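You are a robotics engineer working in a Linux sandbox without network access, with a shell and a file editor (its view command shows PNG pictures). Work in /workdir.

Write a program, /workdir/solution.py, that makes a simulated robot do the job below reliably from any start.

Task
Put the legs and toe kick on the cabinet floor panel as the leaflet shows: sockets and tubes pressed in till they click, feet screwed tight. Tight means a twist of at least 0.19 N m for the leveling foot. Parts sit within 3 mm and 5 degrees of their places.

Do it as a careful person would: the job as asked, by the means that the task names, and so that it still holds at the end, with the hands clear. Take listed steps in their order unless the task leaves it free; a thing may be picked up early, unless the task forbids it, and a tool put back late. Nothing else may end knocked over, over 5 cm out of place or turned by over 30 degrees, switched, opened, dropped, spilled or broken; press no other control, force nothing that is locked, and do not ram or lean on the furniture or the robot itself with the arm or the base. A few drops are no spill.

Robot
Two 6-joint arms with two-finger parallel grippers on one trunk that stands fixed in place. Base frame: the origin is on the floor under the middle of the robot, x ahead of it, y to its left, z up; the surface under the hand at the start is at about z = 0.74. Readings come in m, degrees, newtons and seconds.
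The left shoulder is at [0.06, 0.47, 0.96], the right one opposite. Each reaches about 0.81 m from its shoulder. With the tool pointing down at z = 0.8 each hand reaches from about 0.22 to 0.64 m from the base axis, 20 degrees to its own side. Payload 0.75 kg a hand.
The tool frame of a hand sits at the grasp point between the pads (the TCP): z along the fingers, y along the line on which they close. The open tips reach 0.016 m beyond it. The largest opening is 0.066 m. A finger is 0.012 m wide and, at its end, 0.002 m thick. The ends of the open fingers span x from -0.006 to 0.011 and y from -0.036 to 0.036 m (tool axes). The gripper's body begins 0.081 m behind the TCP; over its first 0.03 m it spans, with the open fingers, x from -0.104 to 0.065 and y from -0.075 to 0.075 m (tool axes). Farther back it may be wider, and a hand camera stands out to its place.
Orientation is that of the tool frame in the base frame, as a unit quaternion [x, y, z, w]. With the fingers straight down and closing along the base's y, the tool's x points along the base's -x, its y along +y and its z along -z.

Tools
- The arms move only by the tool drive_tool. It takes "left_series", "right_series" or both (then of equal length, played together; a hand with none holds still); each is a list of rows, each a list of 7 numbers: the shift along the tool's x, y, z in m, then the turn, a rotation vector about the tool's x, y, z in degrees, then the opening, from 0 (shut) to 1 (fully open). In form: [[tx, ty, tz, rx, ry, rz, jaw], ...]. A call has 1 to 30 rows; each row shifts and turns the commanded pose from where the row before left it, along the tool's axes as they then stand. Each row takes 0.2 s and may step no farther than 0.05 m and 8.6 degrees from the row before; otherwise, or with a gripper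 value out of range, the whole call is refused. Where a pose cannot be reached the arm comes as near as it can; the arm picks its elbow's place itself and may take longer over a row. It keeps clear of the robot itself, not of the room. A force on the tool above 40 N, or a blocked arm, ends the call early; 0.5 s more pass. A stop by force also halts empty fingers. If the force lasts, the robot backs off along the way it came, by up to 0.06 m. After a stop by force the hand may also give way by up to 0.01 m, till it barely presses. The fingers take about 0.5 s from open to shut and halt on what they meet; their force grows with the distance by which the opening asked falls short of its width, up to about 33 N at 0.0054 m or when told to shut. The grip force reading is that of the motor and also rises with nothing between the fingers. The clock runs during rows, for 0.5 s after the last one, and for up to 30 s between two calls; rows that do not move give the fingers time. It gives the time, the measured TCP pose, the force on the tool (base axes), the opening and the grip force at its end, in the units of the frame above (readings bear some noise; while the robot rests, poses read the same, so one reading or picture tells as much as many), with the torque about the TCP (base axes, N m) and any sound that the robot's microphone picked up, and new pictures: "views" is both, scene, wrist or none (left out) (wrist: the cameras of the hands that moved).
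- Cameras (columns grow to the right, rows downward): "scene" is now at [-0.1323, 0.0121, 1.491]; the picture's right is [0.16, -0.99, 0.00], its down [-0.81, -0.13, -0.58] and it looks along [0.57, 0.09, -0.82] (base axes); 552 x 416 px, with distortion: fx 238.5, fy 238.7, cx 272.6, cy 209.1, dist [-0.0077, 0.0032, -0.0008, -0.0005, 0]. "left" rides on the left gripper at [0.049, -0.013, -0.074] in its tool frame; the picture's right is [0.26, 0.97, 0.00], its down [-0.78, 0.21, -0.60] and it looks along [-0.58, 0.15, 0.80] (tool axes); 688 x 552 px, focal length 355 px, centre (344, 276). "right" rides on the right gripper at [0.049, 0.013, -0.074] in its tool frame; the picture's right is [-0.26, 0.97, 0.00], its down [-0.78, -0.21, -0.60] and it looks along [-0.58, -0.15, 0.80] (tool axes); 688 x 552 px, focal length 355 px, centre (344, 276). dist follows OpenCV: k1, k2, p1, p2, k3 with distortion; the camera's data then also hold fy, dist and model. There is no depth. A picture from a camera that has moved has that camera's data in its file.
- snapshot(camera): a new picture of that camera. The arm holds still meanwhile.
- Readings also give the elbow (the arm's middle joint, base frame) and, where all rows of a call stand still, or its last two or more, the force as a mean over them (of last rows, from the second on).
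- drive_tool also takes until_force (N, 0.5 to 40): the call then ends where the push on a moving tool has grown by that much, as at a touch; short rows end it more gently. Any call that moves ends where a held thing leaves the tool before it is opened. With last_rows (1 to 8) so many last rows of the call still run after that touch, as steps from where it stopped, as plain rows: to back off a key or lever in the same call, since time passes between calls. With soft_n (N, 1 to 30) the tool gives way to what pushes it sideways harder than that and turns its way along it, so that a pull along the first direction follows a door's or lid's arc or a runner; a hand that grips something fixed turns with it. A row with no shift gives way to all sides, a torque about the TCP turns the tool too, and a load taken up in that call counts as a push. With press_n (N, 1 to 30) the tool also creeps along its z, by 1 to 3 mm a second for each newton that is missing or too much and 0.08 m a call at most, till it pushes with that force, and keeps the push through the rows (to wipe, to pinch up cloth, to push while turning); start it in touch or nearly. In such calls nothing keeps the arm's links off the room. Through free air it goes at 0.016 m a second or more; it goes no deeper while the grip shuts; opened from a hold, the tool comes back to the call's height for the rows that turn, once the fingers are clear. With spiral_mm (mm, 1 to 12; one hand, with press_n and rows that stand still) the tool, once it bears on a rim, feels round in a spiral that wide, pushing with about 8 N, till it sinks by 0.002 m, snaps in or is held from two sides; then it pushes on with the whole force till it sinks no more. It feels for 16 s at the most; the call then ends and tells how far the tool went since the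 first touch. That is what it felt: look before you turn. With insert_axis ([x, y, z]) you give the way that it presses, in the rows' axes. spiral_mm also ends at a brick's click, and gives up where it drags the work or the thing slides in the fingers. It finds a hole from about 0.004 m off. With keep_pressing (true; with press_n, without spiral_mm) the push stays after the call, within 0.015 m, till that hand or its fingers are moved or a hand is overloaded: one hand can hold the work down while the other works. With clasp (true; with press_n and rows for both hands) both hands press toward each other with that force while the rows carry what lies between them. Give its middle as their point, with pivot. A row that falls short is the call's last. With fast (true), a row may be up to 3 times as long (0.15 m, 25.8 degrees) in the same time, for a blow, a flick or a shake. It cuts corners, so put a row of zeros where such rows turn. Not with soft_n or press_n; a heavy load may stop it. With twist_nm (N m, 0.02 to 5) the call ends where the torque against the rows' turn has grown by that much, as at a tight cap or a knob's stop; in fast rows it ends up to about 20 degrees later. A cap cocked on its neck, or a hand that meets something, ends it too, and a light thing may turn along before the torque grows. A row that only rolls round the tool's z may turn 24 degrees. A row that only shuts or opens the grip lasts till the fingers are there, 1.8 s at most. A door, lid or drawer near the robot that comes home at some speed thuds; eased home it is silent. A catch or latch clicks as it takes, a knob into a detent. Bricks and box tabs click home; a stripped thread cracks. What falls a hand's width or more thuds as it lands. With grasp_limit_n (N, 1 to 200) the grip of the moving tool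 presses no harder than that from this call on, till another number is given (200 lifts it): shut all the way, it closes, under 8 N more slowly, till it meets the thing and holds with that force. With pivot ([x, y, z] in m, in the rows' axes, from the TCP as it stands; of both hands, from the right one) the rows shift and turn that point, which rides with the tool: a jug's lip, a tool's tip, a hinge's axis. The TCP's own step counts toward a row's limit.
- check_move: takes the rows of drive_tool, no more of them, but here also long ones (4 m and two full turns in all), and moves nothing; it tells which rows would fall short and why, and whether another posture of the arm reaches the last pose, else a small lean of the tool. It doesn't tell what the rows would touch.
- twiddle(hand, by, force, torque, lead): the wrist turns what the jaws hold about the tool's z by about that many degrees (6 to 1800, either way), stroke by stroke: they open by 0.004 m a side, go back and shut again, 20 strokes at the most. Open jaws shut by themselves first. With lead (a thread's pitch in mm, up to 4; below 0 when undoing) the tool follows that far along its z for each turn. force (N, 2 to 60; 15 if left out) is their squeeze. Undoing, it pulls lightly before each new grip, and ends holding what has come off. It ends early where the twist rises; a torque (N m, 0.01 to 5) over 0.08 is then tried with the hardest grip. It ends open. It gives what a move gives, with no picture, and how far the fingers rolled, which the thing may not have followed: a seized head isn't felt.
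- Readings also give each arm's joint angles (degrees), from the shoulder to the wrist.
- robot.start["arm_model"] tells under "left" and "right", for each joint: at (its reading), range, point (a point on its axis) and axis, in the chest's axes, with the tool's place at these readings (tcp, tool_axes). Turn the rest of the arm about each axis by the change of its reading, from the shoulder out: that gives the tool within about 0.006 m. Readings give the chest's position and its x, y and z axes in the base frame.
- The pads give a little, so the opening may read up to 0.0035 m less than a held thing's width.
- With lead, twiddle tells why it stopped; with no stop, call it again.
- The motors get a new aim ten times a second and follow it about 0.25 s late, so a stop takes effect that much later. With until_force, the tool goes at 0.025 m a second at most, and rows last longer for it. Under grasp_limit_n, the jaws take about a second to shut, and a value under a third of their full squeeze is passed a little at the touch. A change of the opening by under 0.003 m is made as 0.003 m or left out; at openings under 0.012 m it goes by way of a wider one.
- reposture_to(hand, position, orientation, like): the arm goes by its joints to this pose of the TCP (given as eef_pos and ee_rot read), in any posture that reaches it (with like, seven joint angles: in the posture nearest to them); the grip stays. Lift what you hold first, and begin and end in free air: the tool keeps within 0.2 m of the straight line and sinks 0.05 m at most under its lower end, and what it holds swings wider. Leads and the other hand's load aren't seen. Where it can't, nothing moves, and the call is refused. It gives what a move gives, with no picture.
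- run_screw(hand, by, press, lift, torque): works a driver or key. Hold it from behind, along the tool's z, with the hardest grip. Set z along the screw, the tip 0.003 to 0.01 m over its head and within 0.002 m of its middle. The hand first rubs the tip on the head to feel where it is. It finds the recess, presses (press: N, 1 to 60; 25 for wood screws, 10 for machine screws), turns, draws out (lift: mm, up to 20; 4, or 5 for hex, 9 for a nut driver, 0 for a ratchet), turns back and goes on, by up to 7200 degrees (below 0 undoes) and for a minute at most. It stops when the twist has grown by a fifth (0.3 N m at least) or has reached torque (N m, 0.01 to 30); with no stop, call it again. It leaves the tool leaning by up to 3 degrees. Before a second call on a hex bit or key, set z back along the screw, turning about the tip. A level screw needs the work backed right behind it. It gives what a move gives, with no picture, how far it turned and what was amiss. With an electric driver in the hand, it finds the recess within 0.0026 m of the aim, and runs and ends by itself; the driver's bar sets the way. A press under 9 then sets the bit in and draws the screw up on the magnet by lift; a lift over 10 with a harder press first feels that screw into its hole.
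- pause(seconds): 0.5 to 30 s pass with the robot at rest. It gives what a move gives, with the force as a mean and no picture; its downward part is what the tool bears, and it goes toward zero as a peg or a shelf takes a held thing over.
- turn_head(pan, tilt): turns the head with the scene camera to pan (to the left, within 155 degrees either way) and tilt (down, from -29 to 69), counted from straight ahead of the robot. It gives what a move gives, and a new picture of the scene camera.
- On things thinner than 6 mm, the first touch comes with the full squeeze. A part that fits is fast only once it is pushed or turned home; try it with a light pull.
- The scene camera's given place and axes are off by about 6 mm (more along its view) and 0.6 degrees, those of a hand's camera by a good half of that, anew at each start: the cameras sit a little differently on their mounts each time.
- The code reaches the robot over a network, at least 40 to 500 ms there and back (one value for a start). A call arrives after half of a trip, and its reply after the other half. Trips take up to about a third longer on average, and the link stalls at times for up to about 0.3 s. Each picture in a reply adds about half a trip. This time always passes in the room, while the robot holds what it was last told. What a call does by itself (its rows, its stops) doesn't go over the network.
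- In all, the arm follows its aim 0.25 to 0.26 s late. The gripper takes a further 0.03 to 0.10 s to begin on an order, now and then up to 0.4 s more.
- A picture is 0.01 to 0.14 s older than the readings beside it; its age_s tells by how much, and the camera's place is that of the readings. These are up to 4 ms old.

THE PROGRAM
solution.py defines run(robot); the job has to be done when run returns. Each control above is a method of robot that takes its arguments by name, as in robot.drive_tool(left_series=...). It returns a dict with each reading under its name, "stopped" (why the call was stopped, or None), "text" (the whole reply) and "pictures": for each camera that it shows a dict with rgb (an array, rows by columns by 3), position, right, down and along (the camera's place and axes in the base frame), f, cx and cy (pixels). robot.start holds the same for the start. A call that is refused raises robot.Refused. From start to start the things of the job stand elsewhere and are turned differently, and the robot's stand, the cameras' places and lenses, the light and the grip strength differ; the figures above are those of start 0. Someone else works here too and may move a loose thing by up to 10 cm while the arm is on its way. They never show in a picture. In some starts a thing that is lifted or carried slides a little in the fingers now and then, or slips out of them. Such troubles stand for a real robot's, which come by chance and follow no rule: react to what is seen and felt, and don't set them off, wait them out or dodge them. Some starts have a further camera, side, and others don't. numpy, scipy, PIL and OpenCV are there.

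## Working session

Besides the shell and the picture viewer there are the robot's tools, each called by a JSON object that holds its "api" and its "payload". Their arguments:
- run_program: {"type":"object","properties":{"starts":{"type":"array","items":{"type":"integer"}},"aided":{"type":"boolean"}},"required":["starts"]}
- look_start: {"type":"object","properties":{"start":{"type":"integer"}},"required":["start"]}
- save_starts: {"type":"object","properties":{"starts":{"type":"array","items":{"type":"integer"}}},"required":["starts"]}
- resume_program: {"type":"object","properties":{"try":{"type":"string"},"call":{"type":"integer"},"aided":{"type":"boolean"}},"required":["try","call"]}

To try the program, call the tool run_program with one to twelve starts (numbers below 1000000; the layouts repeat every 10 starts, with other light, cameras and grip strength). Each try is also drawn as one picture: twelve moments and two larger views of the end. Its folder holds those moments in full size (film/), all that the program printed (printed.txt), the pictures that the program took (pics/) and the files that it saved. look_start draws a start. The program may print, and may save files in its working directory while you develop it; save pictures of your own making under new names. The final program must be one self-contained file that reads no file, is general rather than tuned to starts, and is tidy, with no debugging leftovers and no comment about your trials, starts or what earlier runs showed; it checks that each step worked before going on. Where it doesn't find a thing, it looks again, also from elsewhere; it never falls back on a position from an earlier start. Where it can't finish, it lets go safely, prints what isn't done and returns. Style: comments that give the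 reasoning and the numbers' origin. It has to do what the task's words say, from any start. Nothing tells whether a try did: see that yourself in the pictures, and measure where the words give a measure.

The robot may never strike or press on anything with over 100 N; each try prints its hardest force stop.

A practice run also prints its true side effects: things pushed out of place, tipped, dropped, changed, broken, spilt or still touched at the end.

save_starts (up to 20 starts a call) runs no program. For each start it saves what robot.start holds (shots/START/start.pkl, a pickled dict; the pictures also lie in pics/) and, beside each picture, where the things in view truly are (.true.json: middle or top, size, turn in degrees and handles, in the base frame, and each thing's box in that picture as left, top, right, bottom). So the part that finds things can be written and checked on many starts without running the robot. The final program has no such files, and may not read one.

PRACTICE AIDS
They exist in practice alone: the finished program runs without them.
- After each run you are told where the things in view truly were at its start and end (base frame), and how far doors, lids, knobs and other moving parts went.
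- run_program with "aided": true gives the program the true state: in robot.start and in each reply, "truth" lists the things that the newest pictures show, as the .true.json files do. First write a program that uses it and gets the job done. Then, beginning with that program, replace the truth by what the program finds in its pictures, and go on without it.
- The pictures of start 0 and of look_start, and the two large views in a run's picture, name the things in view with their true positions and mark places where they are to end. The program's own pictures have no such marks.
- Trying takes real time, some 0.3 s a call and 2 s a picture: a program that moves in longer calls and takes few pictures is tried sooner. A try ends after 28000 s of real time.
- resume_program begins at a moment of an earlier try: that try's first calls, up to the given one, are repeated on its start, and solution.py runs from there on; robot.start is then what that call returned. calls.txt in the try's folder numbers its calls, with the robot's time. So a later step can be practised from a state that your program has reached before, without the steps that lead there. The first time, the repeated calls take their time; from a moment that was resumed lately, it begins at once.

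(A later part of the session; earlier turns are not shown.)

```bash
cd /workdir; cat src/85_job.py | head -420
```

```text
# ---------------------------------------------------------------------------
# The job
# ---------------------------------------------------------------------------

# Heights of a part's origin over the panel (m): where it meets its seat's rim, and where it is home.
ENTRY = {SOCKET: 0.0, TUBE: 0.028, CLIP: 0.091, FOOT: 0.091, BOARD: 0.024}
HOME = {SOCKET: -0.011, TUBE: 0.005, CLIP: 0.028, FOOT: 0.071, BOARD: 0.0}
HOVER = 0.025
PITCH = 0.003
SQ, BIAS = 4, 3
# The wrist's reading includes up to 0.12 N m of its own friction, over the 0.19 N m asked for.
TIGHT = 0.4
BOARD_X = -0.1125       # its slots then have the tongues in their middle

# The leaflet's order. The rear legs come first in each step, so that no arm has to reach over the front ones.
SEATS = [Thing(kind, shift(*np.multiply(leg, MM), HOME[kind])) for kind in (SOCKET, TUBE, CLIP, FOOT)
         for leg in (LEGS[:2] if kind is CLIP else LEGS[2:] + LEGS[:2])] + [Thing(BOARD, shift(x=BOARD_X))]


def describe(seat):
    x, y = seat.pose[:2, 3]
    return f"the {seat.kind.name}" + (f" at the {'front' if x < 0 else 'rear'} {'left' if y > 0 else 'right'}" if y else "")


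class Job(Handler):
    def __init__(self, robot):
        super().__init__(robot)
        self.errors = (Trouble, robot.Refused)
        self.done = 0           # how many of SEATS are finished
        self.clicked = False    # whether the part in work has clicked

    # -- Seeing the seats

    def sight_assembly(self, view, near, but=None):
        """The panel's pose as the view has it round the pose `near`. It lies loose and may have slid."""
        world = self.world
        things = [world.panel] + [part.moved(world.panel.pose) for part in world.fitted if part is not but]
        others = world.loose + [arm.held for arm in self.arms if arm.load] + ([but.moved(world.panel.pose)] if but else [])
        seen = fit([view], things, others, at(near), [0.003, 0.003, 0.001, 0.15, 0.15, 0.5], (6, 3, 2, 1.2))
        if seen.share < 0.7:
            wider = search([view], things, others, at(near), [0.02, 0.02, 0.001, 0.15, 0.15, 3],
                           steps(0.024, 0.002, span(4, 2)), blur=4)
            seen = max(seen, wider, key=lambda result: result.merit)
        trace("seat", "", view, things, seen, at(near))
        if seen.share < 0.45:
            raise Trouble("the panel is not where it was")
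        pose = seen.move @ world.panel.pose
        world.panel.pose = level(pose, PANEL_Z)
        return pose

    def sight_part(self, view, part):
        """Where the view shows a part of the assembly, or None. Notes in `part` how it sits on the panel."""
        world, kind = self.world, part.kind
        panel = self.sight_assembly(view, world.panel.pose @ part.pose, but=part)
        thing = part.moved(panel)
        others = [other.moved(panel @ inv(world.panel.pose)) for other in world.known() if other.kind is PANEL
                  or norm(other.middle - part.moved(world.panel.pose).middle) > 1e-6]
        frame = thing.pose @ shift(z=kind.middle[2])
        sigma = [0.001, 0.001, 0.004, 0.7, 0.7, 6 if kind is CLIP else 0.7]
        seen = fit([view], [thing], others, frame, sigma, (8, 4, 2, 1.2))
        if seen.share < 0.7:
            heights = np.arange(HOME[kind], ENTRY[kind] + 0.001, 0.001) - part.pose[2, 3]
            wider = search([view], [thing], others, frame, [0.002, 0.002, 0.01, 2, 2, 10],
                           grid(span(0.002, 0.001), span(0.002, 0.001), heights, [0], [0], span(12 * (kind is CLIP), 4)), blur=4)
            seen = max(seen, wider, key=lambda result: result.merit)
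        trace("part", kind.name, view, thing, seen, frame)
        if seen.share < 0.4:
            return None
        part.pose = inv(panel) @ seen.move @ thing.pose
        return seen.move @ thing.pose

    def examine(self, seat, arm=None):
        """How far the part in work is off its seat, as a step. It is looked at from up to three sides."""
        world, part = self.world, self.world.fitted[-1]
        for azimuth in ([None] if arm else []) + [0, 120, 240]:
            view = arm.look() if azimuth is None else self.look_at(part.moved(world.panel.pose).middle,
                                                                   azimuths=span(60, 20) + azimuth)
            if view and self.sight_part(view, part) is not None:
                off = to_step(inv(seat.pose) @ part.pose)
                off[3:] = angle(part.pose[:3, 2], UP), 0, wrap(heading(part.pose[:3, 0]), part.kind.symmetry or 1e-9)
                trace("off", (off * [1000, 1000, 1000, 1, 1, 1]).round(1))
                return off
        world.fitted.pop()
        raise Trouble(f"{describe(seat)} is not in its place")

    # -- Getting a part into its seat

    def lower(self, arm, rim):
        """Set the held part on the pose `rim`, correcting sideways while there is air under it."""
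        T = rim @ inv(arm.load.pose)
        for height in (0.011, 0.006, 0.004, 0.003):
            check(arm.slide(shift(z=height) @ T, exact=True))
            miss = (arm.held.pose - rim)[:3, 3]
            if height < 0.01 and (norm(miss[:2]) < 0.0008 or miss[2] < 0.001):
                break
        trace("over", mm(inv(at(rim)) @ at(arm.held.pose)))
        check(arm.slide(shift(z=-0.002) @ T, exact=True))

    def wiggle_in(self, arm, rim):
        """Press lightly and stir, so that the chamfers lead the part in. Tells whether it sank.

        The panel slides at about 6 N, so the stirring stays at half of that."""
        def depth():
            trace("wiggle", mm(inv(rim) @ arm.held.pose), arm.force)
            return rim[2, 3] - arm.held.pose[2, 3]

        circle = np.radians(np.arange(12) * 60)
        for sideways in (0, 1.8, 3):
            stir = sideways * np.stack([np.cos(circle), np.sin(circle), 0 * circle], 1)
            check(arm.push(np.vstack([0 * UP, *stir[:12 * bool(sideways)], 0 * UP]) - 5 * UP))
            if 0.0015 < depth() < 0.004:
                check(arm.push(-11 * UP))       # it has found the hole, but is a tight fit
            if depth() > 0.004:
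                return True
        return False

    def enter(self, arm, place):
        """Get the held part started in its seat, posed at `place` on the panel. Returns the seat as seen."""
        rise = ENTRY[arm.load.kind] - HOME[arm.load.kind]
        for offset in [(0, 0), (0, 0), (2, 0), (-2, 0), (0, 2), (0, -2)]:
            goal = self.world.panel.pose @ place
            goal = self.sight_assembly(self.bring(arm, goal, HOVER + rise), goal) @ place
            rim = shift(*np.multiply(offset, MM), rise) @ goal
            self.lower(arm, rim)
            if self.wiggle_in(arm, rim):
                return goal
            arm.push(0 * UP, rest=0)
            check(arm.slide(shift(z=0.02) @ arm.here, 0.02, rest=0))
        raise Trouble(f"the {arm.load.kind.name} does not go in")

    def press(self, arm, most):
        """Push down harder and harder, till it clicks."""
        self.link.heard = ""
        for force in np.linspace(12, most, 5):
            stopped = arm.push(-force * UP)
            trace("push", force, arm.here[:3, 3], arm.force, self.link.heard.strip(), stopped and stopped[:60])
            if "snap" in self.link.heard or stopped:
                break
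        arm.push(0 * UP)
        self.clicked = "snap" in self.link.heard

    def slide_on(self, arm, place):
        """Lower a clip along its tube, and aim its tongue just before it lands."""
        goal = self.world.panel.pose @ place
        for height in (0.008, -0.002):
            x, y = arm.held.pose[:2, 3]
            check(arm.slide(shift(x - goal[0, 3], y - goal[1, 3], height) @ goal @ inv(arm.load.pose), exact=True))
            trace("slid", mm(inv(goal) @ arm.held.pose), arm.force)
            if height > 0:
                goal = self.sight_assembly(self.inspect(arm), goal) @ place
        arm.push(-4 * UP)
        arm.push(0 * UP)

    def install(self, carry, seat):
        world, arm, kind = self.world, carry.arm, seat.kind
        place = inv(world.panel.pose) @ carry.place
        if kind is BOARD:
            self.hang(arm, seat)
        else:
            goal = self.enter(arm, place)
        if kind is TUBE:
            # It has dropped in askew, as the arm gives unevenly; it would jam if pressed like that.
            arm.push(0 * UP, rest=0)
            check(arm.slide(shift(z=min(arm.held.pose[2, 3] - goal[2, 3], 0.007)) @ goal @ inv(arm.load.pose)))
            trace("straight", mm(inv(goal) @ arm.held.pose), arm.force)
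        if kind in (SOCKET, TUBE):
            self.press(arm, 30)     # from about 33 N on it slides in the fingers
        elif kind is CLIP:
            self.slide_on(arm, place)
        else:
            arm.push(0 * UP)
        height = (inv(world.panel.pose) @ arm.held.pose)[2, 3]
        try:
            self.let_go(arm, kind.width)
        finally:
            world.fitted.append(seat.moved(shift(z=max(height - HOME[kind], 0) * (not self.clicked))))

    # -- Finishing a part that is in its seat

    def poke(self, part):
        """Press on a part's top, or into its mouth, with the shut fingers: there nothing can slide."""
        world, top = self.world, part.kind.corners[:, 2].max()
        T = at(world.panel.pose @ part.pose) @ grasp(AZIMUTHS[:, None], span(35, 5), top, 0).reshape(-1, 4, 4)
        costs = np.array([effort(arm, shift(z=0.04) @ T) + effort(arm, T) + norm(arm.joints(T) - arm.q) / 200
                          for arm in self.arms])
        costs = np.where(np.isfinite(costs) & (hand_room(shift(z=0.008) @ T, 0.0, world.things()) > 0), costs, np.inf)
        side, index = np.unravel_index(costs.argmin(), costs.shape)
        arm, hold = self.arms[side], inv(at(world.panel.pose @ part.pose)) @ T[index]
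        self.travel(arm, arm.joints(shift(z=0.04) @ T[index]))
        pose = self.sight_part(arm.look(), part)
        if pose is None:
            raise Trouble(f"the {part.kind.name} can't be seen from above")
        T = at(pose @ shift(z=top)) @ shift(z=-top) @ hold
        arm.grip(0, grasp_limit_n=FULL_GRIP)
        check(arm.descend(shift(z=0.003) @ T, 0.0015)
              or arm.slide(shift(z=-0.002 if part.kind is FOOT else -0.026) @ T, 0.005, exact=True))
        self.press(arm, 30 if part.kind is FOOT else 36)        # the robot stops at 40 N
        check(arm.slide(shift(z=0.04) @ T))
        arm.grip(OPEN)
        return arm

    def straddle(self, foot):
        """Bring open fingers round a foot. Returns the arm, and the poses of a stroke about the leg's axis."""
        world = self.world
        strokes = {arm: screw_stroke(world, arm, world.panel.pose @ foot.pose) for arm in self.arms}
        arm = max(strokes, key=lambda arm: len(strokes[arm]))
        stroke = inv(at(world.panel.pose @ foot.pose)) @ strokes[arm]
        trace("screw", arm.side, len(stroke))
        if len(stroke) < 6:
            raise Trouble("no hand can turn the foot")
        arm.opening = OPEN
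        self.travel(arm, arm.joints(at(world.panel.pose @ foot.pose) @ stroke[0] @ shift(z=-0.045)))
        pose = self.sight_part(arm.look(), foot)
        if pose is None:
            raise Trouble("the foot can't be made out")
        stroke = at(pose @ shift(z=0.027)) @ shift(z=-0.027) @ stroke
        check(arm.slide(stroke[0] @ shift(z=-0.018), exact=True) or arm.descend(stroke[0]))
        return arm, stroke

    @staticmethod
    def twist(arm, poses):
        """Turn the hand through poses that begin where it is: by its last joint alone if it is upright."""
        if angle(poses[0, :3, 2], -UP) < 5:
            return arm.roll(arm.joints(poses)[-1, 5] - arm.joints(poses)[0, 5])
        return arm.follow(poses, 0.02, exact=True)

    def run_in(self, foot):
        """Turn a foot till it sinks no more, or till its leg begins to lean.

        Sockets are only a push fit, and a few newtons sideways on the foot rock them loose.
        So the squeeze is light, and the hand keeps its place from stroke to stroke."""
        arm, stroke = self.straddle(foot)
        squeeze, left = SQ, foot.pose[2, 3] - HOME[FOOT]
        for _ in range(20):
            poses = stroke[:int(np.clip((left + 0.0005) / PITCH * 48, 9, len(stroke)))]
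            arm.grip(0, rest=1, grasp_limit_n=squeeze)
            g = self.link.readings[arm.side + "_grasp_force"]
            check(arm.push(-BIAS * UP, rest=0) or self.twist(arm, poses))
            trace("stroke", round(left * 1000, 1), squeeze, g, self.link.readings[arm.side + "_grasp_force"], self.link.readings[arm.side + "_wrist_torque"][2], arm.force, mm(inv(at(stroke[0])) @ at(arm.here))[:3])
            check(arm.push(0 * UP, rest=0))
            arm.grip(OPEN, rest=1, grasp_limit_n=FULL_GRIP)
            check(self.twist(arm, poses[::-1]))
            if self.sight_part(arm.look(), foot) is None:
                raise Trouble("the foot can't be made out")
            before, left = left, foot.pose[2, 3] - HOME[FOOT]
            stuck = before - left < 0.4 * PITCH * (len(poses) - 1) / 48
            if (stuck and left < 0.0025) or left < 0 or angle(foot.pose[:3, 2], UP) > 3:
                break
            squeeze += 2 * stuck
            stroke = shift(z=left - before) @ stroke
            miss = (arm.here - stroke[0])[:3, 3]
            if norm(miss[:2]) > 0.0015 or abs(miss[2]) > 0.005:
                check(arm.descend(stroke[0]))
        check(arm.slide(arm.here @ shift(z=-0.045), 0.02))
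        return left < 0.0025

    def tighten(self, foot):
        """Turn a foot on in small steps, till the wrist feels enough twist. Tells whether it did."""
        arm, stroke = self.straddle(foot)
        # The pads slip at about 0.034 N m for each newton of squeeze.
        arm.grip(0, rest=1, grasp_limit_n=18)
        check(arm.push(-6 * UP, rest=0))
        centre = at(stroke[0] @ shift(x=-0.001))
        for count in range(min(20, int(len(stroke) * 1.5))):
            check(self.twist(arm, centre @ turn("z", -4.0 * np.array([count, count + 1])) @ inv(centre) @ stroke[0]))
            torque = self.link.readings[arm.side + "_wrist_torque"] @ -arm.here[:3, 2]
            trace("tighten", round(torque, 2), self.link.readings[arm.side + "_grasp_force"], arm.force)
            if torque > TIGHT:
                break
        arm.grip(OPEN, rest=1, grasp_limit_n=FULL_GRIP)
        check(arm.slide(arm.here @ shift(z=-0.045), 0.02))
        return torque > TIGHT

    def screw(self, foot):
        """Screw a foot tight, pressing its leg home again after each round. Returns the arm that did so."""
        for _ in range(6):
            down = self.run_in(foot)
            self.poke(foot)
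            if down and self.tighten(foot):
                return self.poke(foot)
        raise Trouble("the foot does not come tight")

    def take_back(self):
        """Count the part in work as loose again, to be taken out and fitted anew."""
        self.world.loose.append(self.world.fitted.pop().moved(self.world.panel.pose))

    def finish(self, seat, arm):
        """Drive the part in work home, and see that it is. Tells whether it is done."""
        world, kind = self.world, seat.kind
        off = self.examine(seat, None if kind is BOARD else arm)
        if kind is BOARD:
            off[2] += np.abs(world.fitted[-1].pose[2, 1]) * 0.135     # at the higher pocket
        if norm(off[:2]) > 0.004 or off[3] > 6 or (kind in (CLIP, BOARD) and (abs(off[5]) > 2.5 or off[2] > 0.003)):
            if not self.clicked:
                self.take_back()
            return False
        if kind in (SOCKET, TUBE) and not self.clicked:
            off = self.examine(seat, self.poke(world.fitted[-1]))
        if kind is FOOT:
            off = self.examine(seat, self.screw(world.fitted[-1]))
        return off[2] < 0.003 and (self.clicked or kind not in (SOCKET, TUBE))

    # -- The toe kick

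    def hang(self, arm, seat):
        """Lower the board in front of the legs, lay its face to the tongues, and let it down onto them."""
        world = self.world
        tongues = [apply(part.pose, np.array([[-0.035, 0, 0]]))[0, 1] for part in world.fitted if part.kind is CLIP]
        place, aside = shift(y=np.mean(tongues)) @ seat.pose, shift(x=-0.006)
        goal = world.panel.pose @ place
        goal = self.sight_assembly(self.bring(arm, goal @ aside, 0.115), goal) @ place
        for offset in (0, 0, 0.002, -0.002, 0.004, -0.004):
            check(arm.slide(shift(z=0.042) @ goal @ aside @ inv(arm.load.pose), exact=True))
            goal = self.sight_assembly(self.inspect(arm), goal) @ place
            rim = goal @ shift(0.001, offset, ENTRY[BOARD])
            self.lower(arm, rim)
            if self.wiggle_in(arm, rim):
                for _ in range(3):
                    check(arm.push(-6 * UP))
                    trace("sunk", mm(inv(goal) @ arm.held.pose), arm.force)
                    if arm.held.pose[2, 3] < goal[2, 3] + 0.003:
                        return
            arm.push(0 * UP, rest=0)
            check(arm.slide(shift(z=goal[2, 3] + 0.042 - arm.held.pose[2, 3]) @ arm.here, rest=0))
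        raise Trouble("the board's pockets do not take the tongues")

    def move_board(self):
        """Stand the board aside, where it is in the way of nothing."""
        (board,) = self.world.lying(BOARD)
        carry = plan_board(self.world, board)
        if carry is None:
            raise Trouble("the board can't be moved")
        trace("== board aside", carry.arm.side, carry.cost, carry.cant, mm(carry.place))
        self.take(carry)
        self.set_down(carry.arm, carry.place)

    # -- Step by step

    def plan(self, parts, seat, later=()):
        world = self.world
        goal, rise = world.panel.pose @ seat.pose, ENTRY[seat.kind] - HOME[seat.kind] + HOVER
        if not parts:
            raise Trouble(f"no {seat.kind.name} is to be found")
        if seat.kind is BOARD:
            carry = plan_board(world, parts[0], goal)
        else:
            carry = plan_carry(world, parts, goal, rise, later)
        if carry is None:
            raise Trouble(f"no hand can bring {describe(seat)}")
        trace("==", describe(seat), carry.arm.side, round(carry.cost, 1), carry.final, carry.cant, "tilts",
              angle((carry.part.pose @ carry.hold)[:3, 2], -UP).round(), angle((carry.place @ carry.hold)[:3, 2], -UP).round())
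        return carry

    def gather(self):
        """Fetch the parts that will be out of reach once the legs stand, if need be from behind the board.

        Tells whether there was one."""
        world, board = self.world, self.world.lying(BOARD)
        legs = [seat.moved(world.panel.pose) for seat in SEATS if seat.kind in (TUBE, FOOT)]

        def cost(part, things):
            things = things + world.assembly + world.obstacles + [STAND]
            return min(rate(arm, part.kind, part.pose, 0.02, things).min() for arm in self.arms)

        for part in world.loose:
            bearable = cost(part, []) + STOPOVER if part.kind in KIT else np.inf
            if np.isfinite(bearable) and cost(part, board + legs) > bearable:
                if cost(part, board) > bearable:
                    self.move_board()
                else:
                    carry = self.plan([part], next(seat for seat in SEATS if seat.kind is part.kind), legs)
                    self.take(carry)
                    self.set_down(carry.arm, carry.place)
                return True
        return False

    def advance(self, seat):
        """One more move toward this seat's part being done. Tells whether it is."""
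        world, arm = self.world, None
        if len(world.fitted) == self.done:
            if seat is SEATS[KIT[SOCKET]] and self.gather():
                return False
            carry = self.plan(world.lying(seat.kind), seat)
            self.clicked = False
            self.take(carry)
            if not carry.final:
                self.set_down(carry.arm, carry.place)
                return False
            self.install(carry, seat)
            arm = carry.arm
            checkpoint(self)
        return self.finish(seat, arm)

    def begin(self):
        world = self.world
        self.get_bearings()
        self.survey()
        # Parts are set down only among the places where things lay at first: that is table for sure.
        corners = np.concatenate([apply(thing.pose, thing.kind.corners) for thing in world.known()])
        seen = np.zeros(IN_REACH.shape, bool)
        seen[tuple(np.round((corners - MAP[0, 0])[:, :2] / CELL).astype(int).T)] = True
        world.table = MAP[::5, ::5][(grown(hull(seen), -0.02) & grown(world.top, -0.04))[::5, ::5]]

    def work(self):
        """Seat by seat. After any trouble the hands are freed and everything is looked at anew."""
        moves, muddled = 0, False
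        while self.done < len(SEATS) and moves < 20:
            seat, moves = SEATS[self.done], moves + 1
            try:
                if self.world.table is None:
                    self.begin()
                elif muddled:
                    for arm in self.arms:
                        self.clear_off(arm)
                    self.survey()
                muddled = False
                checkpoint(self)
                if self.advance(seat):
```

```bash
cd /workdir; tail -n +420 src/85_job.py; cat src/90_run.py src/80_hand.py src/40_arm.py
```

```text
                if self.advance(seat):
                    if seat.kind is not CLIP:
                        self.world.fitted[-1] = replace(seat)
                    self.done, moves = self.done + 1, 0
                    trace("DONE", describe(seat))
            except self.errors as trouble:
                print(f"While fitting {describe(seat)}: {trouble}")
                trace("TROUBLE", trouble)
                muddled = True

    def leave(self):
        """Put down what is still held, and take the hands away."""
        for arm in self.arms if self.world.table is not None else []:
            try:
                self.clear_off(arm)
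                self.park(arm)
            except self.errors as trouble:
                print(f"While taking the {arm.side} hand away: {trouble}")
        left = [describe(seat) for seat in SEATS[self.done:]]
        print("Not done: " + ", ".join(left) if left else "The legs and the toe kick are on.")


def run(robot):
    job = Job(robot)
    job.work()
    job.leave()


# ---------------------------------------------------------------------------
# Taking, carrying and letting go
# ---------------------------------------------------------------------------

PADS = np.array([PAD_X, 0, 0.005])      # where the pads bear, in the tool's frame
FULL_GRIP = 200                         # lifts the limit on the squeeze


class Handler(Rig):
    def take(self, carry):
        world, arm, part, kind = self.world, carry.arm, carry.part, carry.part.kind
        hold = tipped(carry.cant) @ carry.hold
        arm.opening = OPEN if carry.cant else access((part.pose @ hold)[None], kind.width, world.things(part))[1][0]
        self.travel(arm, arm.joints(part.pose @ hold @ shift(z=-BACK_OFF)))
        view = arm.look()
        seen = search([view], [part], world.known(part), shift(*part.middle), [0.004, 0.004, 0.002, 0.3, 0.3, 4],
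                      steps(0.008, 0.001, span(3 * (kind is BOARD), 1)), blur=2)
        trace("take", kind.name, view, part, seen)
        if seen.share < 0.35:
            world.loose = [thing for thing in world.loose if thing is not part or kind is BOARD]
            raise Trouble(f"the {kind.name} is not where it was")
        part.pose = seen.move @ part.pose
        if kind is TUBE and check_ends(view, part, world.known(part)):
            raise Trouble("the tube lies the other way round")
        T = part.pose @ hold
        check(arm.slide(T @ shift(z=-0.012), exact=True) or arm.settle(T, 0.0015, 2))
        trace("at grasp", mm(inv(T) @ arm.here), arm.force)
        arm.grip(0, grasp_limit_n=FULL_GRIP)
        trace("gripped", arm.gap, arm.force)
        # The pads centre the part and lay its axis in their plane, and the board's length too.
        pose = inv(arm.here) @ part.pose @ tipped(carry.cant)
        righting = from_step([0, 0, 0, *np.degrees(np.cross(pose[:3, 2], pose[:3, 2] * [1, 0, 1]))])
        pose = shift(*PADS) @ righting @ shift(*-PADS) @ pose
        if kind is BOARD:
            pose = pose @ turn("z", wrap(heading(pose[1]), 180))
        pose[1, 3] = 0
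        arm.load = replace(part, pose=pose)
        world.loose.remove(part)
        if not arm.holds:
            raise Trouble(f"the fingers missed the {kind.name}")
        check(arm.slide(shift(z=0.025) @ arm.here, 0.02, rest=0))
        # Straight up for as long as it is on a leg or close beside something.
        for _ in range(4):
            if clearance(apply(arm.held.pose, kind.outline), 0, world.known()) > 0.012 or arm.slide(
                    shift(z=0.025) @ arm.here, 0.02, rest=0):
                break
        self.inspect(arm)

    def inspect(self, arm):
        """Look how the load sits in the fingers. It may have slid between the pads, or turned about them."""
        if not arm.holds:
            raise Trouble(f"the {arm.load.kind.name} has slipped")
        view, part, tool, others = arm.look(), arm.held, arm.here, self.world.known()
        frame = part.pose @ shift(z=apply(inv(arm.load.pose), PADS[None])[0, 2])
        frame = frame @ turn("z", heading(tool[:3, 1] @ frame[:3, :3]) - 90)
        seen = fit([view], [part], others, frame, [0.002, 0.0007, 0.003, 0.5, 2, 2], (10, 5, 2.5, 1.5))
        slides = grid(span(0.018, 0.0015), [0], span(0.018, 0.0015), [0], span(6, 3), [0])
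        for lean in (0, 15, -15, 30, -30, 45, -45, 60, -60):
            if seen.share > 0.7:
                break
            tipping = frame @ turn("y", lean) @ inv(frame)
            wider = search([view], [part.moved(tipping)], others, tipping @ frame, [0.008, 0.0007, 0.008, 0.5, 6, 4], slides, 5)
            seen = max(seen, replace(wider, move=wider.move @ tipping), key=lambda result: result.merit)
        trace("held", part.kind.name, view, part, seen, frame)
        if seen.share < 0.45:
            raise Trouble(f"the {part.kind.name} can't be made out in the fingers")
        arm.load = part.moved(inv(tool) @ seen.move)
        return view

    def bring(self, arm, place, height):
        """Carry the load to this height over a place, and return the view from there."""
        for _ in range(3):
            before, T = arm.load.pose, place @ inv(arm.load.pose)
            if (table_room(T, arm.gap) < -0.002 or hand_room(T, arm.gap, self.world.things()) < -0.003
                    or arm.slack(arm.joints(T)) < -2):
                raise Trouble(f"the {arm.load.kind.name} has slid too far in the fingers")
            self.travel(arm, arm.joints(shift(z=height) @ T))
            view = self.inspect(arm)
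            if norm(apply(arm.load.pose, arm.load.kind.corners) - apply(before, arm.load.kind.corners)).max() < 0.007:
                return view
        raise Trouble(f"the {arm.load.kind.name} keeps sliding in the fingers")

    def let_go(self, arm, width):
        """Open as far as there is room round something this wide, and back off."""
        T = arm.here
        arm.load = None
        arm.grip(access(T[None], width, self.world.things())[1][0])
        check(arm.slide(T @ shift(z=-BACK_OFF), 0.02))
        arm.confirm_aim()

    def set_down(self, arm, place):
        self.bring(arm, place, 0.03)
        T, part = place @ inv(arm.load.pose), replace(arm.load, pose=place)
        check(arm.slide(shift(z=0.008) @ T, exact=True) or arm.slide(shift(z=-0.002) @ T, 0.005, exact=True))
        if arm.held.pose[2, 3] > place[2, 3] + 0.002:
            arm.push(-3 * UP)
        trace("down", mm(inv(place) @ arm.held.pose), arm.force)
        try:
            self.let_go(arm, part.kind.width)
        finally:
            self.world.loose.append(part)

    def clear_off(self, arm):
        """Get a hand out from among the things, and rid of what it holds."""
        if not arm.holds:
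            arm.load = None
            arm.grip(arm.gap + 0.012)
        for _ in range(6):
            if self.world.room(arm, arm.q[None])[0] > 0.012 and arm.here[2, 3] > TABLE_Z + 0.07:
                break
            inward = 0.012 * unit((arm.shoulder - arm.here[:3, 3]) * [1, 1, 0])
            ways = [shift(z=0.025) @ arm.here, shift(*inward[:2], 0.025) @ arm.here, arm.here @ shift(z=-0.025)]
            for T in ways if arm.load else ways[::-1]:
                if arm.slide(T, 0.02) != "out of reach":
                    break
        if arm.load:
            place = resting_place(self.world, arm)
            if place is None:
                raise Trouble(f"there is no room to set the {arm.load.kind.name} down")
            self.set_down(arm, place)
        arm.opening = OPEN


# ---------------------------------------------------------------------------
# Moving an arm
# ---------------------------------------------------------------------------

OPEN = 0.066
TIP = 0.016             # the fingertips' reach beyond the TCP
PAD_X = 0.003           # the middle of the pads along the tool's x
# A finger's sections in the tool's frame, from pictures: z, least and most x, thickness (mm).
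FINGER = np.array([(16, -1, 7, 2), (0, -6, 13, 7), (-30, -16, 23, 19), (-48, -21, 31, 22),
                   (-62, -21, 27, 25), (-81, -16, 20, 28)]) * MM

# The servos, fitted to their commands, readings and forces. Friction keeps a joint
# PLAY degrees short of its command, and LOADED_PLAY more at a full lever, where it
# also sinks by SAG. It pushes with STIFFNESS N m for each degree that it is held back.
PLAY = np.array([0.17, 0.1, 0.22, 0.1, 0.08, 0.25])
LOADED_PLAY = np.array([0, 0.4, 0.2, 0, 0.05, 0])
SAG = np.array([0, 0.75, 0.45, 0.5, 0.55, 0])
STIFFNESS = np.array([1.0, 3.8, 3.7, 0.75, 1.4, 0.47])

# How well one picture of the panel fixes the camera (m, degrees).
SIGHTING_SPREAD = np.array([0.0004] * 3 + [0.07] * 3)


def finger_corners(gap, sections=FINGER):
    """Indexed by finger, section and corner."""
    return np.array([[[(x, side * (gap / 2 + y), z) for x in (low, high) for y in (0, thickness)]
                      for z, low, high, thickness in sections] for side in (-1, 1)])


class Link:
    """The robot, with its newest readings and what it has heard."""

    def __init__(self, robot):
        self.robot = robot
        self.readings = dict(robot.start)
        self.heard = ""

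    def call(self, control, **arguments):
        reply = getattr(self.robot, control)(**arguments)
        self.readings.update(reply)
        self.heard += f" {reply.get('heard', '')}"
        return reply


class Arm(Kinematics):
    def __init__(self, side, link):
        super().__init__(side, link.readings)
        self.link = link
        self.opening = OPEN
        self.load = None        # the held thing, posed in the tool's frame
        self.rebase(self.read_pose(link.readings))

    def rebase(self, aim):
        self.aim = aim              # the commanded pose, as the robot reckons it
        self.play = np.zeros(6)     # where each joint stands within its friction band
        self.checks = 0             # free moves that have confirmed the aim since

    def band(self, q):
        return PLAY + LOADED_PLAY * np.abs(self.levers(q))

    def confirm_aim(self):
        """After a stop or a press the robot's aim is known only roughly; in free air the readings tell it."""
        self.checks += 1
        q = self.q
        told = self.links(q - SAG * self.levers(q) + self.play)[2]
        self.aim = self.aim @ from_step(to_step(inv(self.aim) @ told) * max(1 / self.checks, 0.25))

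    @property
    def here(self):
        return self.tool_at(self.link.readings)

    @property
    def q(self):
        q = self.solve(self.read_pose(self.link.readings))
        return q if np.isfinite(q).all() else self.read_joints(self.link.readings)

    @property
    def gap(self):
        return self.link.readings[self.side + "_finger_gap"]

    @property
    def force(self):
        return np.array(self.link.readings[self.side + "_ft_force"])

    @property
    def holds(self):
        """The pads give, so the gap reads up to 3.5 mm under the load's width."""
        return self.load is not None and -0.006 < self.gap - self.load.kind.width < 0.003

    @property
    def held(self):
        return self.load.moved(self.here)

    def command(self, joints, rest=1, **options):
        """Play a series of commanded joint angles. Returns why it stopped early, or None."""
        aims = np.concatenate([[self.aim], self.links(np.reshape(joints, (-1, 6)))[2]])
        aims = np.concatenate([aims, np.repeat(aims[-1:], rest, 0)])
        commanded = self.solve(aims)
        for change, band in zip(np.nan_to_num(np.diff(commanded, axis=0)), np.nan_to_num(self.band(commanded[1:]))):
            self.play = np.clip(self.play + change, -band, band)
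        rows = [[*map(float, step), self.opening / OPEN] for step in np.round(to_step(inv(aims[:-1]) @ aims[1:]), 7) + 0.0]
        for first in range(0, len(rows), 30):
            reply = self.link.call("drive_tool", **{self.side + "_series": rows[first:first + 30]}, **options)
            stopped = reply["stopped"] or next((reply[key] for key in reply if "out of reach" in key), None)
            if stopped or "press_n" in options:
                self.rebase(self.read_pose(reply))
                return stopped
        self.aim = aims[-1]
        return None

    def _rows(self, corners, stride):
        """Straight lines in the joints' space, cut into rows of at most `stride` m and 8.3 degrees."""
        path = []
        for a, b in zip(corners[:-1], corners[1:]):
            rough = self.links(np.linspace(a, b, 21))[2]
            steps = to_step(inv(rough[:-1]) @ rough[1:])
            count = 20 * max(norm(steps[:, :3]).max() / stride, norm(steps[:, 3:]).max() / 8.3)
            path += list(np.linspace(a, b, int(count) + 2)[1:])

    def _commanded(self):
        joints = self.solve(self.aim)
        return joints if np.isfinite(joints).all() else self.q

    def move(self, waypoints, stride=0.04, exact=False, **options):
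        """Bring the joints' readings through the waypoints, allowing for sag and friction.

        With `exact`, the present difference from the servo model is carried along."""
        corners = np.array([self.q, *waypoints])
        start = self._commanded()
        offset = (start - self.q + SAG * self.levers(self.q) - self.play) * exact
        commands, play = [start], self.play
        for a, b in zip(corners[:-1], corners[1:]):
            # A joint is left alone if its move would shift the tool by under 0.4 mm.
            play = np.where(np.abs(b - a) > [0.04, 0.04, 0.06, 0.15, 0.1, 0.3], np.sign(b - a) * self.band(b), play)
            # The friction band is crossed first, so that all joints set off together.
            commands += [q + offset - SAG * self.levers(q) + play for q in (a, b)[len(commands) > 1 or not exact:]]
        return self.command(self._rows(np.array(commands), stride), **options)

    def follow(self, poses, stride=0.012, **options):
        """Take the tool through poses that begin where it is."""
        path = self.joints(poses)
        if not np.all(self.slack(path) > -8):
            return "out of reach"
        return self.move(path[1:] - path[0] + self.q, stride, **options)

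    def slide(self, T, stride=0.012, **options):
        """Move the tool in a straight line to T."""
        here = self.here
        step = to_step(inv(here) @ T)
        shares = np.linspace(0, 1, int(max(norm(step[:3]) / 0.03, norm(step[3:]) / 10)) + 2)
        return self.follow(here @ from_step(shares[:, None] * step), stride, **options)

    def roll(self, degrees, **options):
        """Turn the last joint alone; such rows may be 24 degrees long."""
        count = int(abs(degrees) / 23.5) + 1
        return self.command(np.linspace(0, 1, count + 1)[1:, None] * [0, 0, 0, 0, 0, degrees] + self._commanded(), **options)

    def settle(self, T, tolerance=0.0008, tries=3):
        """Slide to T, and correct until the readings agree."""
        for _ in range(tries):
            stopped = self.slide(T, exact=True)
            miss = to_step(inv(T) @ self.here)
            if stopped or (norm(miss[:3]) < tolerance and norm(miss[3:]) < 0.6):
                return stopped
        return None

    def descend(self, T, tolerance=0.0006):
        """Come down to within 3 mm over T, exactly in line with it.

        The joints keep moving one way, so their friction stays the same and the corrections hold."""
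        for _ in range(3):
            for height in (0.016, 0.009, 0.004, 0.001):
                stopped = self.slide(shift(z=height) @ T, exact=True, rest=2)
                miss = (self.here - T)[:3, 3]
                if stopped or miss[2] < 0.003:
                    break
            stopped = stopped or self.push(0 * UP)
            trace("descend", mm(inv(at(T)) @ at(self.here)), self.force)
            if stopped or norm((self.here - T)[:2, 3]) < tolerance:
                break
            tolerance *= 1.5
        return stopped

    def push(self, forces, rest=2):
        """Lean on what the tool touches with a force (base axes), or with a series of them.

        Sending the tool straight on would push sideways as well, because the
        arm is stiffer in some directions than in others."""
        q = self.q
        bends = np.atleast_2d(forces) @ self.jacobian(q)[:3] / STIFFNESS
        targets = q - SAG * self.levers(q) + bends + np.clip(bends, -self.band(q), self.band(q))
        return self.command([*self._rows(np.array([self._commanded(), targets[0]]), 0.006), *targets[1:]], rest=rest)

    def grip(self, opening, rest=2, **options):
        self.opening = min(opening, OPEN)
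        return self.command([], rest=rest, **options)

    def look(self):
        picture = self.link.call("snapshot", camera=self.side)["pictures"][self.side]
        view = View(picture, self.here @ self.camera())
        hidden = view.hidden.astype(np.uint8)
        for finger in view.project(apply(self.here, finger_corners(self.gap)[:, :-1])):
            for pair in zip(finger[:-1], finger[1:]):
                cv2.fillConvexPoly(hidden, cv2.convexHull(np.concatenate(pair).clip(-9999, 9999).astype(np.int32)), 1)
        view.hidden = cv2.dilate(hidden, np.ones((9, 9))) > 0
        return view

    def calibrate(self, sightings):
        """Fit the errors to pairs of a reply and the camera's true pose."""
        q = np.array([self.read_joints(reply) for reply, _ in sightings])
        fine = at(np.array([self.read_pose(reply) for reply, _ in sightings])) @ inv(at(self.links(q)[2]))
        truth = inv(np.array([pose for _, pose in sightings]))

        def residuals(x):
            self.errors = x * self.SPREAD
            misses = to_step(truth @ fine @ self.tool(q) @ self.camera()) / SIGHTING_SPREAD
            return np.concatenate([misses.ravel() / np.sqrt(1 + (misses.ravel() / 4) ** 2) ** 0.5, x])

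        x = least_squares(residuals, self.errors / self.SPREAD, method="lm").x
        return np.abs(residuals(x)[:-21]).reshape(-1, 6).max(1)
```

```bash
cd /workdir; cat src/70_plan.py src/50_world.py
```

```text
# ---------------------------------------------------------------------------
# Choosing grasps, and stopovers where one grasp won't do
# ---------------------------------------------------------------------------

AZIMUTHS = np.arange(0, 360, 15)
BACK_OFF = 0.06         # a hand looks at a part from this far before it takes it
STOPOVER = 4.0          # the cost of setting a part down and taking it again


def grasp(azimuth, lean, height, lead):
    """The tool in a part's frame. The pads straddle its axis, at `height` and `lead` behind the tips."""
    return turn("z", azimuth) @ shift(z=height) @ turn("y", lean) @ DOWN @ shift(x=-PAD_X, z=lead - TIP)


@lru_cache
def grasps(kind):
    """All grasps of a kind and their costs: the first index is the azimuth, the second the style."""
    lean, height, lead, cost = np.array([(lean, *hold) for lean in span(170, 10) for hold in kind.holds]).T
    poses = grasp(AZIMUTHS[:, None], lean, height * MM, lead * MM)
    clear = hand_room(poses, kind.width + 0.006, [Thing(kind, np.eye(4))]) > -0.001
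    return poses, np.where(clear, cost, np.inf)


def effort(arm, T):
    """The cost of working at the poses T: low with the fingers down and the joints far from their ends."""
    q = arm.joints(T)
    slack = arm.slack(q)
    cost = ((angle(T[..., :3, 2], -UP) / 35) ** 2 + np.maximum(20 - slack, 0) ** 2 / 100
            + (q[..., 3] / 90) ** 2 + (q[..., 5] / 200) ** 2)
    return np.where(slack > 0, cost, np.inf)


def access(T, width, things):
    """The cost of getting the fingers to the poses T between the things, and the opening for it.

    They pass 8 mm from the part on each side, or 4 mm where it is crowded."""
    way = T @ shift(z=-np.linspace(0, BACK_OFF, 3))[:, None]
    openings = np.minimum(width + np.array([0.016, 0.008]), OPEN)
    room = np.array([hand_room(way, opening, things).min(0) for opening in openings])
    costs = np.where(room > 0, np.maximum(0.008 - room, 0) / 0.004, np.inf) + [[0], [1.5]]
    return costs.min(0), openings[costs.argmin(0)]


def possible(kind, pose):
    """The costs of the grasps in which the hand stays above the table."""
    poses, costs = grasps(kind)
    T = pose @ poses
    return np.where((T[..., 2, 2] < 0) & (table_room(T, kind.width) > 0), costs, np.inf)


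def rate(arm, kind, pose, rise, things):
    """The cost of each grasp of a part at `pose`, if it also has to be held `rise` higher."""
    T, costs = pose @ grasps(kind)[0], possible(kind, pose)
    live = np.isfinite(costs)
    reached = arm.slack(arm.joints(np.array([shift(z=rise) @ T[live], T[live] @ shift(z=-BACK_OFF)]))).min(0) > 0
    costs[live] += np.where(reached, effort(arm, T[live]), np.inf)
    live = np.isfinite(costs)
    if live.any():
        costs[live] += access(T[live], kind.width, things)[0]
    return costs


@dataclass
class Carry:
    """One arm takes a part with one grasp to one place."""
    cost: float
    arm: Arm
    part: Thing
    hold: np.ndarray        # the tool in the part's frame
    place: np.ndarray
    final: bool
    cant: float = 0.0       # by which the closing fingers tip the board toward the robot


def free_spots(world, things, count=30):
    """Level places on the table or the panel that are clear of everything, spread over the middle."""
    points = world.table.copy()
    inset = world.inset(points)
    points[:, 2] = np.where(inset > 0, PANEL_Z, TABLE_Z)
    points = points[(np.abs(inset) > 0.055) & (clearance(points[:, None] + 0.015 * UP, 0.062, things[1:]) > 0)]
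    spots = []
    # Both arms reach best near the robot's middle line.
    for point in points[np.argsort(norm(points[:, :2] - [0.3, world.panel.middle[1] / 3]))]:
        if len(spots) < count and all(norm(point - spot) > 0.035 for spot in spots):
            spots.append(point)
    return np.array(spots)


def stopovers(world, kind, things):
    """Poses in which a part could be set down, and for each arm the least effort of each style of grasp there."""
    spots = shift(*free_spots(world, things).T)
    places, efforts = [], {arm: [] for arm in world.arms}
    for lean in kind.rests:
        for yaw in range(0, 360, 45) if lean % 180 else [0]:
            lie = turn("z", yaw) @ kind.rest(turn("y", lean))
            places += list(spots @ lie)
            allowed = possible(kind, shift(z=TABLE_Z) @ lie)
            live = np.isfinite(allowed)
            for arm in world.arms:
                costs = np.repeat(allowed[None], len(spots), 0)
                costs[:, live] += effort(arm, shift(z=0.02) @ spots[:, None] @ lie @ grasps(kind)[0][live])
                efforts[arm] += list(costs.min(1))
    return places, np.array(list(efforts.values()))


def plan_carry(world, parts, goal, rise, later=()):
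    """The first carry of the cheapest way to bring one of `parts` to the pose `goal`, or None.

    Where things are to come `later`, it ends at a stopover that they will not block."""
    arms, kind, things = world.arms, parts[0].kind, world.things() + list(later)
    holds = grasps(kind)[0]
    take = {(arm, part): rate(arm, kind, part.pose, 0.02, world.things(part)) for arm in arms for part in parts}
    # Fitting is the harder half of a carry, so its effort counts twice.
    give = {arm: 2 * rate(arm, kind, goal, rise, world.things(*parts)) for arm in arms}
    best = Carry(np.inf, None, None, None, None, True)
    for (arm, part), costs in take.items():
        for spin in range(0, 360, kind.symmetry or 15):
            total = costs + np.roll(give[arm], -spin // 15, 0)
            if total.min() < best.cost and not later:
                best = Carry(total.min(), arm, part, holds.reshape(-1, 4, 4)[total.argmin()],
                             goal @ turn("z", spin), True)
    if best.cost < STOPOVER + 2:
        return best

    # The cheapest route over one or two stopovers, where a part may be turned about its
    # axis at will. Checking for room is slow, so only the route in the lead is checked.
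    places, stay = stopovers(world, kind, things)
    sources = list(take)
    first = np.array([take[source].min(0) for source in sources])
    movers = [arms.index(arm) for arm, _ in sources]
    last = np.array([give[arm].min(0) for arm in arms])[:, None]
    checked = {}
    while True:
        direct = (stay + last).min(2)
        relay = stay + (stay + direct.min(0)[:, None]).min(1, keepdims=True) + STOPOVER
        onward = np.minimum(direct, relay.min(2))
        totals = first[:, None] + stay[movers] + onward.min(0)[:, None] + STOPOVER
        source, index, style = np.unravel_index(totals.argmin(), totals.shape)
        if totals.min() >= best.cost:
            return best if best.arm else None
        taker = onward[:, index].argmin()
        route = [(movers[source], index), (taker, index)]
        if onward[taker, index] < direct[taker, index]:
            second = (stay[taker, :, relay[taker, index].argmin()] + direct.min(0)).argmin()
            route += [(taker, second), (direct[:, second].argmin(), second)]
        stop = next((stop for stop in route if stop not in checked), None)
        if stop is None:
            break
        checked[stop] = rate(arms[stop[0]], kind, places[stop[1]], 0.03, things)
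        stay[stop] = checked[stop].min(0)
    arm, part = sources[source]
    before, after = take[arm, part][:, style].argmin(), checked[route[0]][:, style].argmin()
    return Carry(totals.min(), arm, part, holds[before, style],
                 places[index] @ turn("z", AZIMUTHS[after] - AZIMUTHS[before]), False)


def tipped(cant):
    """The board's turn about its top edge, in its own frame."""
    return shift(z=0.08) @ turn("y", cant) @ shift(z=-0.08)


def plan_board(world, board, goal=None):
    """The cheapest carry of the board to the pose `goal`, or else to a free place; None if there is none.

    The board stands beyond the reach of upright fingers in most cases. They then
    straddle it aslant, and as they shut, it swings into line with them."""
    holds, things = grasps(BOARD)[0], world.things(board)
    best = Carry(np.inf, None, None, None, None, goal is not None)
    for arm in world.arms:
        cants = span(35, 5)
        take = np.array([rate(arm, BOARD, board.pose @ tipped(cant), 0.03, things) + (cant / 15) ** 2 for cant in cants])
        for costs, cant in zip(take, cants):
            live, pose = np.isfinite(costs), board.pose @ tipped(cant)
            if live.any():
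                swings = cant == 0 or clearance(apply(pose, BOARD.outline), 0, things) > 0.005
                costs[live] += np.where(swings & (hand_room(pose @ holds[live], OPEN, [board]) > 0.002), 0, np.inf)
        if np.isinf(take).all():
            continue
        for place, cost in [(goal, 0)] if best.final else board_places(world, arm, board):
            total = take + 2 * rate(arm, BOARD, place, 0.12, things) + cost
            index = np.unravel_index(total.argmin(), total.shape)
            if total[index] < best.cost:
                best = Carry(total[index], arm, board, holds[index[1:]], place, best.final, cants[index[0]])
    return best if best.arm else None


def board_places(world, arm, board=None, count=24):
    """Free places on the table for the board, with costs that grow as it comes near other things."""
    points = MAP[::8, ::8][grown(world.top, -0.03)[::8, ::8]]
    places = (shift(*points.T)[:, None] @ turn("z", np.arange(0, 180, 15))).reshape(-1, 4, 4)
    line = apply(places, grid([0], span(0.19, 0.038), [0]))
    cells = np.round((line - MAP[0, 0])[..., [1, 0]] / CELL)
    places, line = (each[lookup(grown(world.top, -0.03), cells).all(1)] for each in (places, line))
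    others = np.concatenate([apply(thing.pose, thing.kind.outline)[::4, :2] for thing in world.things(board)[:-1]])
    room = np.minimum(cKDTree(others).query(line[..., :2])[0], -world.inset(line)).min(1)
    reach = norm((places[:, :3, 3] - arm.shoulder)[:, :2])
    costs = np.where(room > 0.04, 0.5 / np.minimum(room, 0.15) + (np.abs(reach - 0.42) / 0.12) ** 4, np.inf)
    return [(places[index] @ turn("z", yaw), costs[index]) for index in np.argsort(costs)[:count // 2]
            for yaw in (0, 180) if np.isfinite(costs[index])]


def resting_place(world, arm):
    """Where the held part could be set down as it sits in the fingers, or None."""
    kind, things = arm.load.kind, world.things()
    if kind is BOARD:
        places = np.array([place for place, _ in board_places(world, arm)])
    else:
        lies = np.array([turn("z", yaw) @ kind.rest(turn("y", lean)) @ turn("z", spin) for lean in kind.rests
                         for yaw in AZIMUTHS for spin in (AZIMUTHS if lean % 180 and not kind.symmetry else [0])])
        places = (shift(*free_spots(world, things).T)[:, None] @ lies).reshape(-1, 4, 4)
    T = places @ inv(arm.load.pose)
    costs = np.where(table_room(T, kind.width) > 0, effort(arm, shift(z=0.03) @ T), np.inf)
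    return next((places[index] for index in np.argsort(costs)[:200]
                 if np.isfinite(costs[index] + access(T[index, None], kind.width, things)[0][0])), None)


def screw_stroke(world, arm, foot):
    """The longest run of poses in which the hand can turn a foot clockwise.

    Upright fingers need only the last joint; a leg too far for that is circled with a leaning hand."""
    best = np.zeros((0, 4, 4))
    for lean in (0, 15, -15, 25, -25, 32, -32):
        # Deep in the fingers and on the tool's axis, the disc is turned without being pushed aside.
        T = at(foot) @ grasp(np.arange(360, -360, -7.5), lean, 0.027, 0.016) @ shift(x=0.001 if lean else PAD_X)
        q = arm.joints(T)
        good = (arm.slack(q) > 8) & (arm.slack(arm.joints(T @ shift(z=-0.04))) > 3) & (hand_room(T, OPEN, world.things()) > 0)
        good[1:] &= np.abs(np.diff(q, axis=0)).max(1) < 25
        labels, count = ndimage.label(good)
        if count:
            run = T[labels == np.bincount(labels[good]).argmax()]
            spare = max(len(run) - (19 if lean else 33), 0)
            run = run[spare // 2:len(run) - (spare + 1) // 2]
            if len(run) > len(best) + 2:
                best = run
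    return best


# ---------------------------------------------------------------------------
# What stands where, and ways between the things
# ---------------------------------------------------------------------------

AMPLE = 0.016           # more room than this is as good as any


class Trouble(Exception):
    """A step did not go as planned."""


@lru_cache
def hand_points(gap):
    """Points on a hand (tool's frame), and the room that each needs."""
    z = np.array([16, 11, 5, -2, -10, -20, -30, -40, -50, -65]) * MM
    sections = np.stack([np.interp(-z, -FINGER[:, 0], column) for column in FINGER.T], 1)
    corners = finger_corners(gap, sections)
    fingers = np.concatenate([corners, (corners[:, :, :2] + corners[:, :, 2:]) / 2], 2).reshape(-1, 3)
    rail = grid([-22, 0, 22], span(75, 25), [-81, -111])
    camera = grid([42, 63], [-25, 0, 25], [-72, -98])
    bracket = grid([-102, -78, -52], [-27, 0, 27], [-83, -108, -133])
    body = np.concatenate([rail, camera, bracket]) * MM
    wrist = np.outer([-0.135, -0.165, -0.2], UP)
    return (np.concatenate([fingers, body, wrist]),
            np.concatenate([0.001 + 0.05 * (TIP - fingers[:, 2]), [0.008] * len(body), [0.055] * len(wrist)]))


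def clearance(points, radii, things):
    """The least room between each set of balls and the things, up to AMPLE."""
    flat, radii = points.reshape(-1, 3), np.broadcast_to(radii, points.shape[:-1]).ravel()
    room = np.full(len(flat), AMPLE)
    lows, highs = np.ascontiguousarray(flat.T) - (radii + AMPLE), np.ascontiguousarray(flat.T) + (radii + AMPLE)
    least, most = lows.min(1), highs.max(1)
    for thing in things:
        corners = apply(thing.pose, thing.kind.corners)
        low, high = corners.min(0), corners.max(0)
        if np.all(least < high) and np.all(most > low):
            near = np.nonzero(np.all((lows < high[:, None]) & (highs > low[:, None]), 0))[0]
            local = apply(inv(thing.pose), flat[near])
            for solid in thing.kind.bulk:
                room[near] = np.minimum(room[near], solid.distance(local) - radii[near])
    return room.reshape(points.shape[:-1]).min(-1)


def hand_room(T, gap, things):
    """The least spare room round a hand at each of the poses T."""
    points, needs = hand_points(round(gap, 3))
    return clearance(apply(T, points), needs, things)


def table_room(T, gap):
    points, needs = hand_points(round(gap, 3))
    return (T[..., 2, :3] @ points.T - needs).min(-1) + T[..., 2, 3] - TABLE_Z


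# An arm as the other one has to see it, in the frames of its tool and elbow.
HAND_BULK = Kind("hand", [Block((-104, 65), (-75, 75), (-240, -70), BLACK), Block((-21, 31), (-55, 55), (-70, 16), BLACK)])
FOREARM_BULK = Kind("forearm", [Ring(110, (-50, 300), BLACK)])


class World:
    def __init__(self, arms):
        self.arms = arms
        self.panel = None
        self.fitted = []        # parts in their places, posed in the panel's frame
        self.loose = []
        self.obstacles = []     # anything else that stands on the table
        self.top = None         # the cells of the map that are table top
        self.table = None       # those where a part can safely be set down

    @property
    def assembly(self):
        return [self.panel] + [part.moved(self.panel.pose) for part in self.fitted]

    def inset(self, points):
        """How far points lie inside the panel's edge, seen from above."""
        return np.min((0.13, 0.19) - np.abs((points - self.panel.pose[:3, 3]) @ self.panel.pose[:3, :2]), -1)

    def lying(self, kind):
        return [thing for thing in self.loose if thing.kind is kind]

    def known(self, *but):
        return self.assembly + [thing for thing in self.loose if thing not in but]

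    def things(self, *but):
        return self.known(*but) + self.obstacles + [STAND]

    def room(self, arm, q):
        """The least spare room round the arm and its load in each of the postures q."""
        things, T = self.things(), arm.tool(q)
        for other in self.arms:
            if other is not arm:
                things += [Thing(HAND_BULK, other.here), Thing(FOREARM_BULK, other.links(other.q)[0])]
                things += [other.held] if other.load else []
        elbow, wrist, _ = arm.links(q)
        forearm = np.linspace(elbow[..., :3, 3], wrist[..., :3, 3], 7, axis=-2)
        gap = arm.load.kind.width if arm.load else arm.opening
        rooms = [hand_room(T, gap, things), table_room(T, gap), clearance(forearm, 0.045, things)]
        if arm.load:
            points = apply(T @ arm.load.pose, arm.load.kind.outline)
            rooms += [clearance(points, 0, things), points[..., 2].min(-1) - TABLE_Z]
        return np.min(rooms, 0)

    def path(self, arm, goal):
        """Waypoints to the posture `goal`: the lowest arch that clears everything."""
        def raised(q, lift):
            T = arm.links(q)[2]
            inward = unit((arm.shoulder - T[:3, 3]) * [1, 1, 0])
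            options = arm.solve(shift(*(lift * UP + np.outer([0, 0.1, 0.25, 0.5, 0.8], lift * inward)).T) @ T)
            return next((option for option in options if arm.slack(option) > min(arm.slack(q), 3) - 1), q)

        lifts = sorted(grid(*[[0, 0.03, 0.06, 0.1, 0.15, 0.22]] * 2), key=lambda pair: pair.sum() + pair.max())
        ends = self.room(arm, np.array([arm.q, goal]))
        for first, last in lifts:
            corners = [arm.q] + [raised(q, lift) for q, lift in ((arm.q, first), (goal, last)) if lift] + [goal]
            path = arm._rows(np.array(corners), 0.012)
            # The arm cuts corners by about a centimetre; only the ends may be tighter.
            way = np.cumsum(norm(np.diff(arm.links(np.array([arm.q, *path]))[2][:, :3, 3], axis=0)))
            wanted = np.minimum(0.015, np.minimum(ends[0] + 0.15 * way, ends[1] + 0.15 * (way[-1] - way)) - 0.002)
            if np.all(self.room(arm, path) > wanted):
                return corners[1:]
        return None
```

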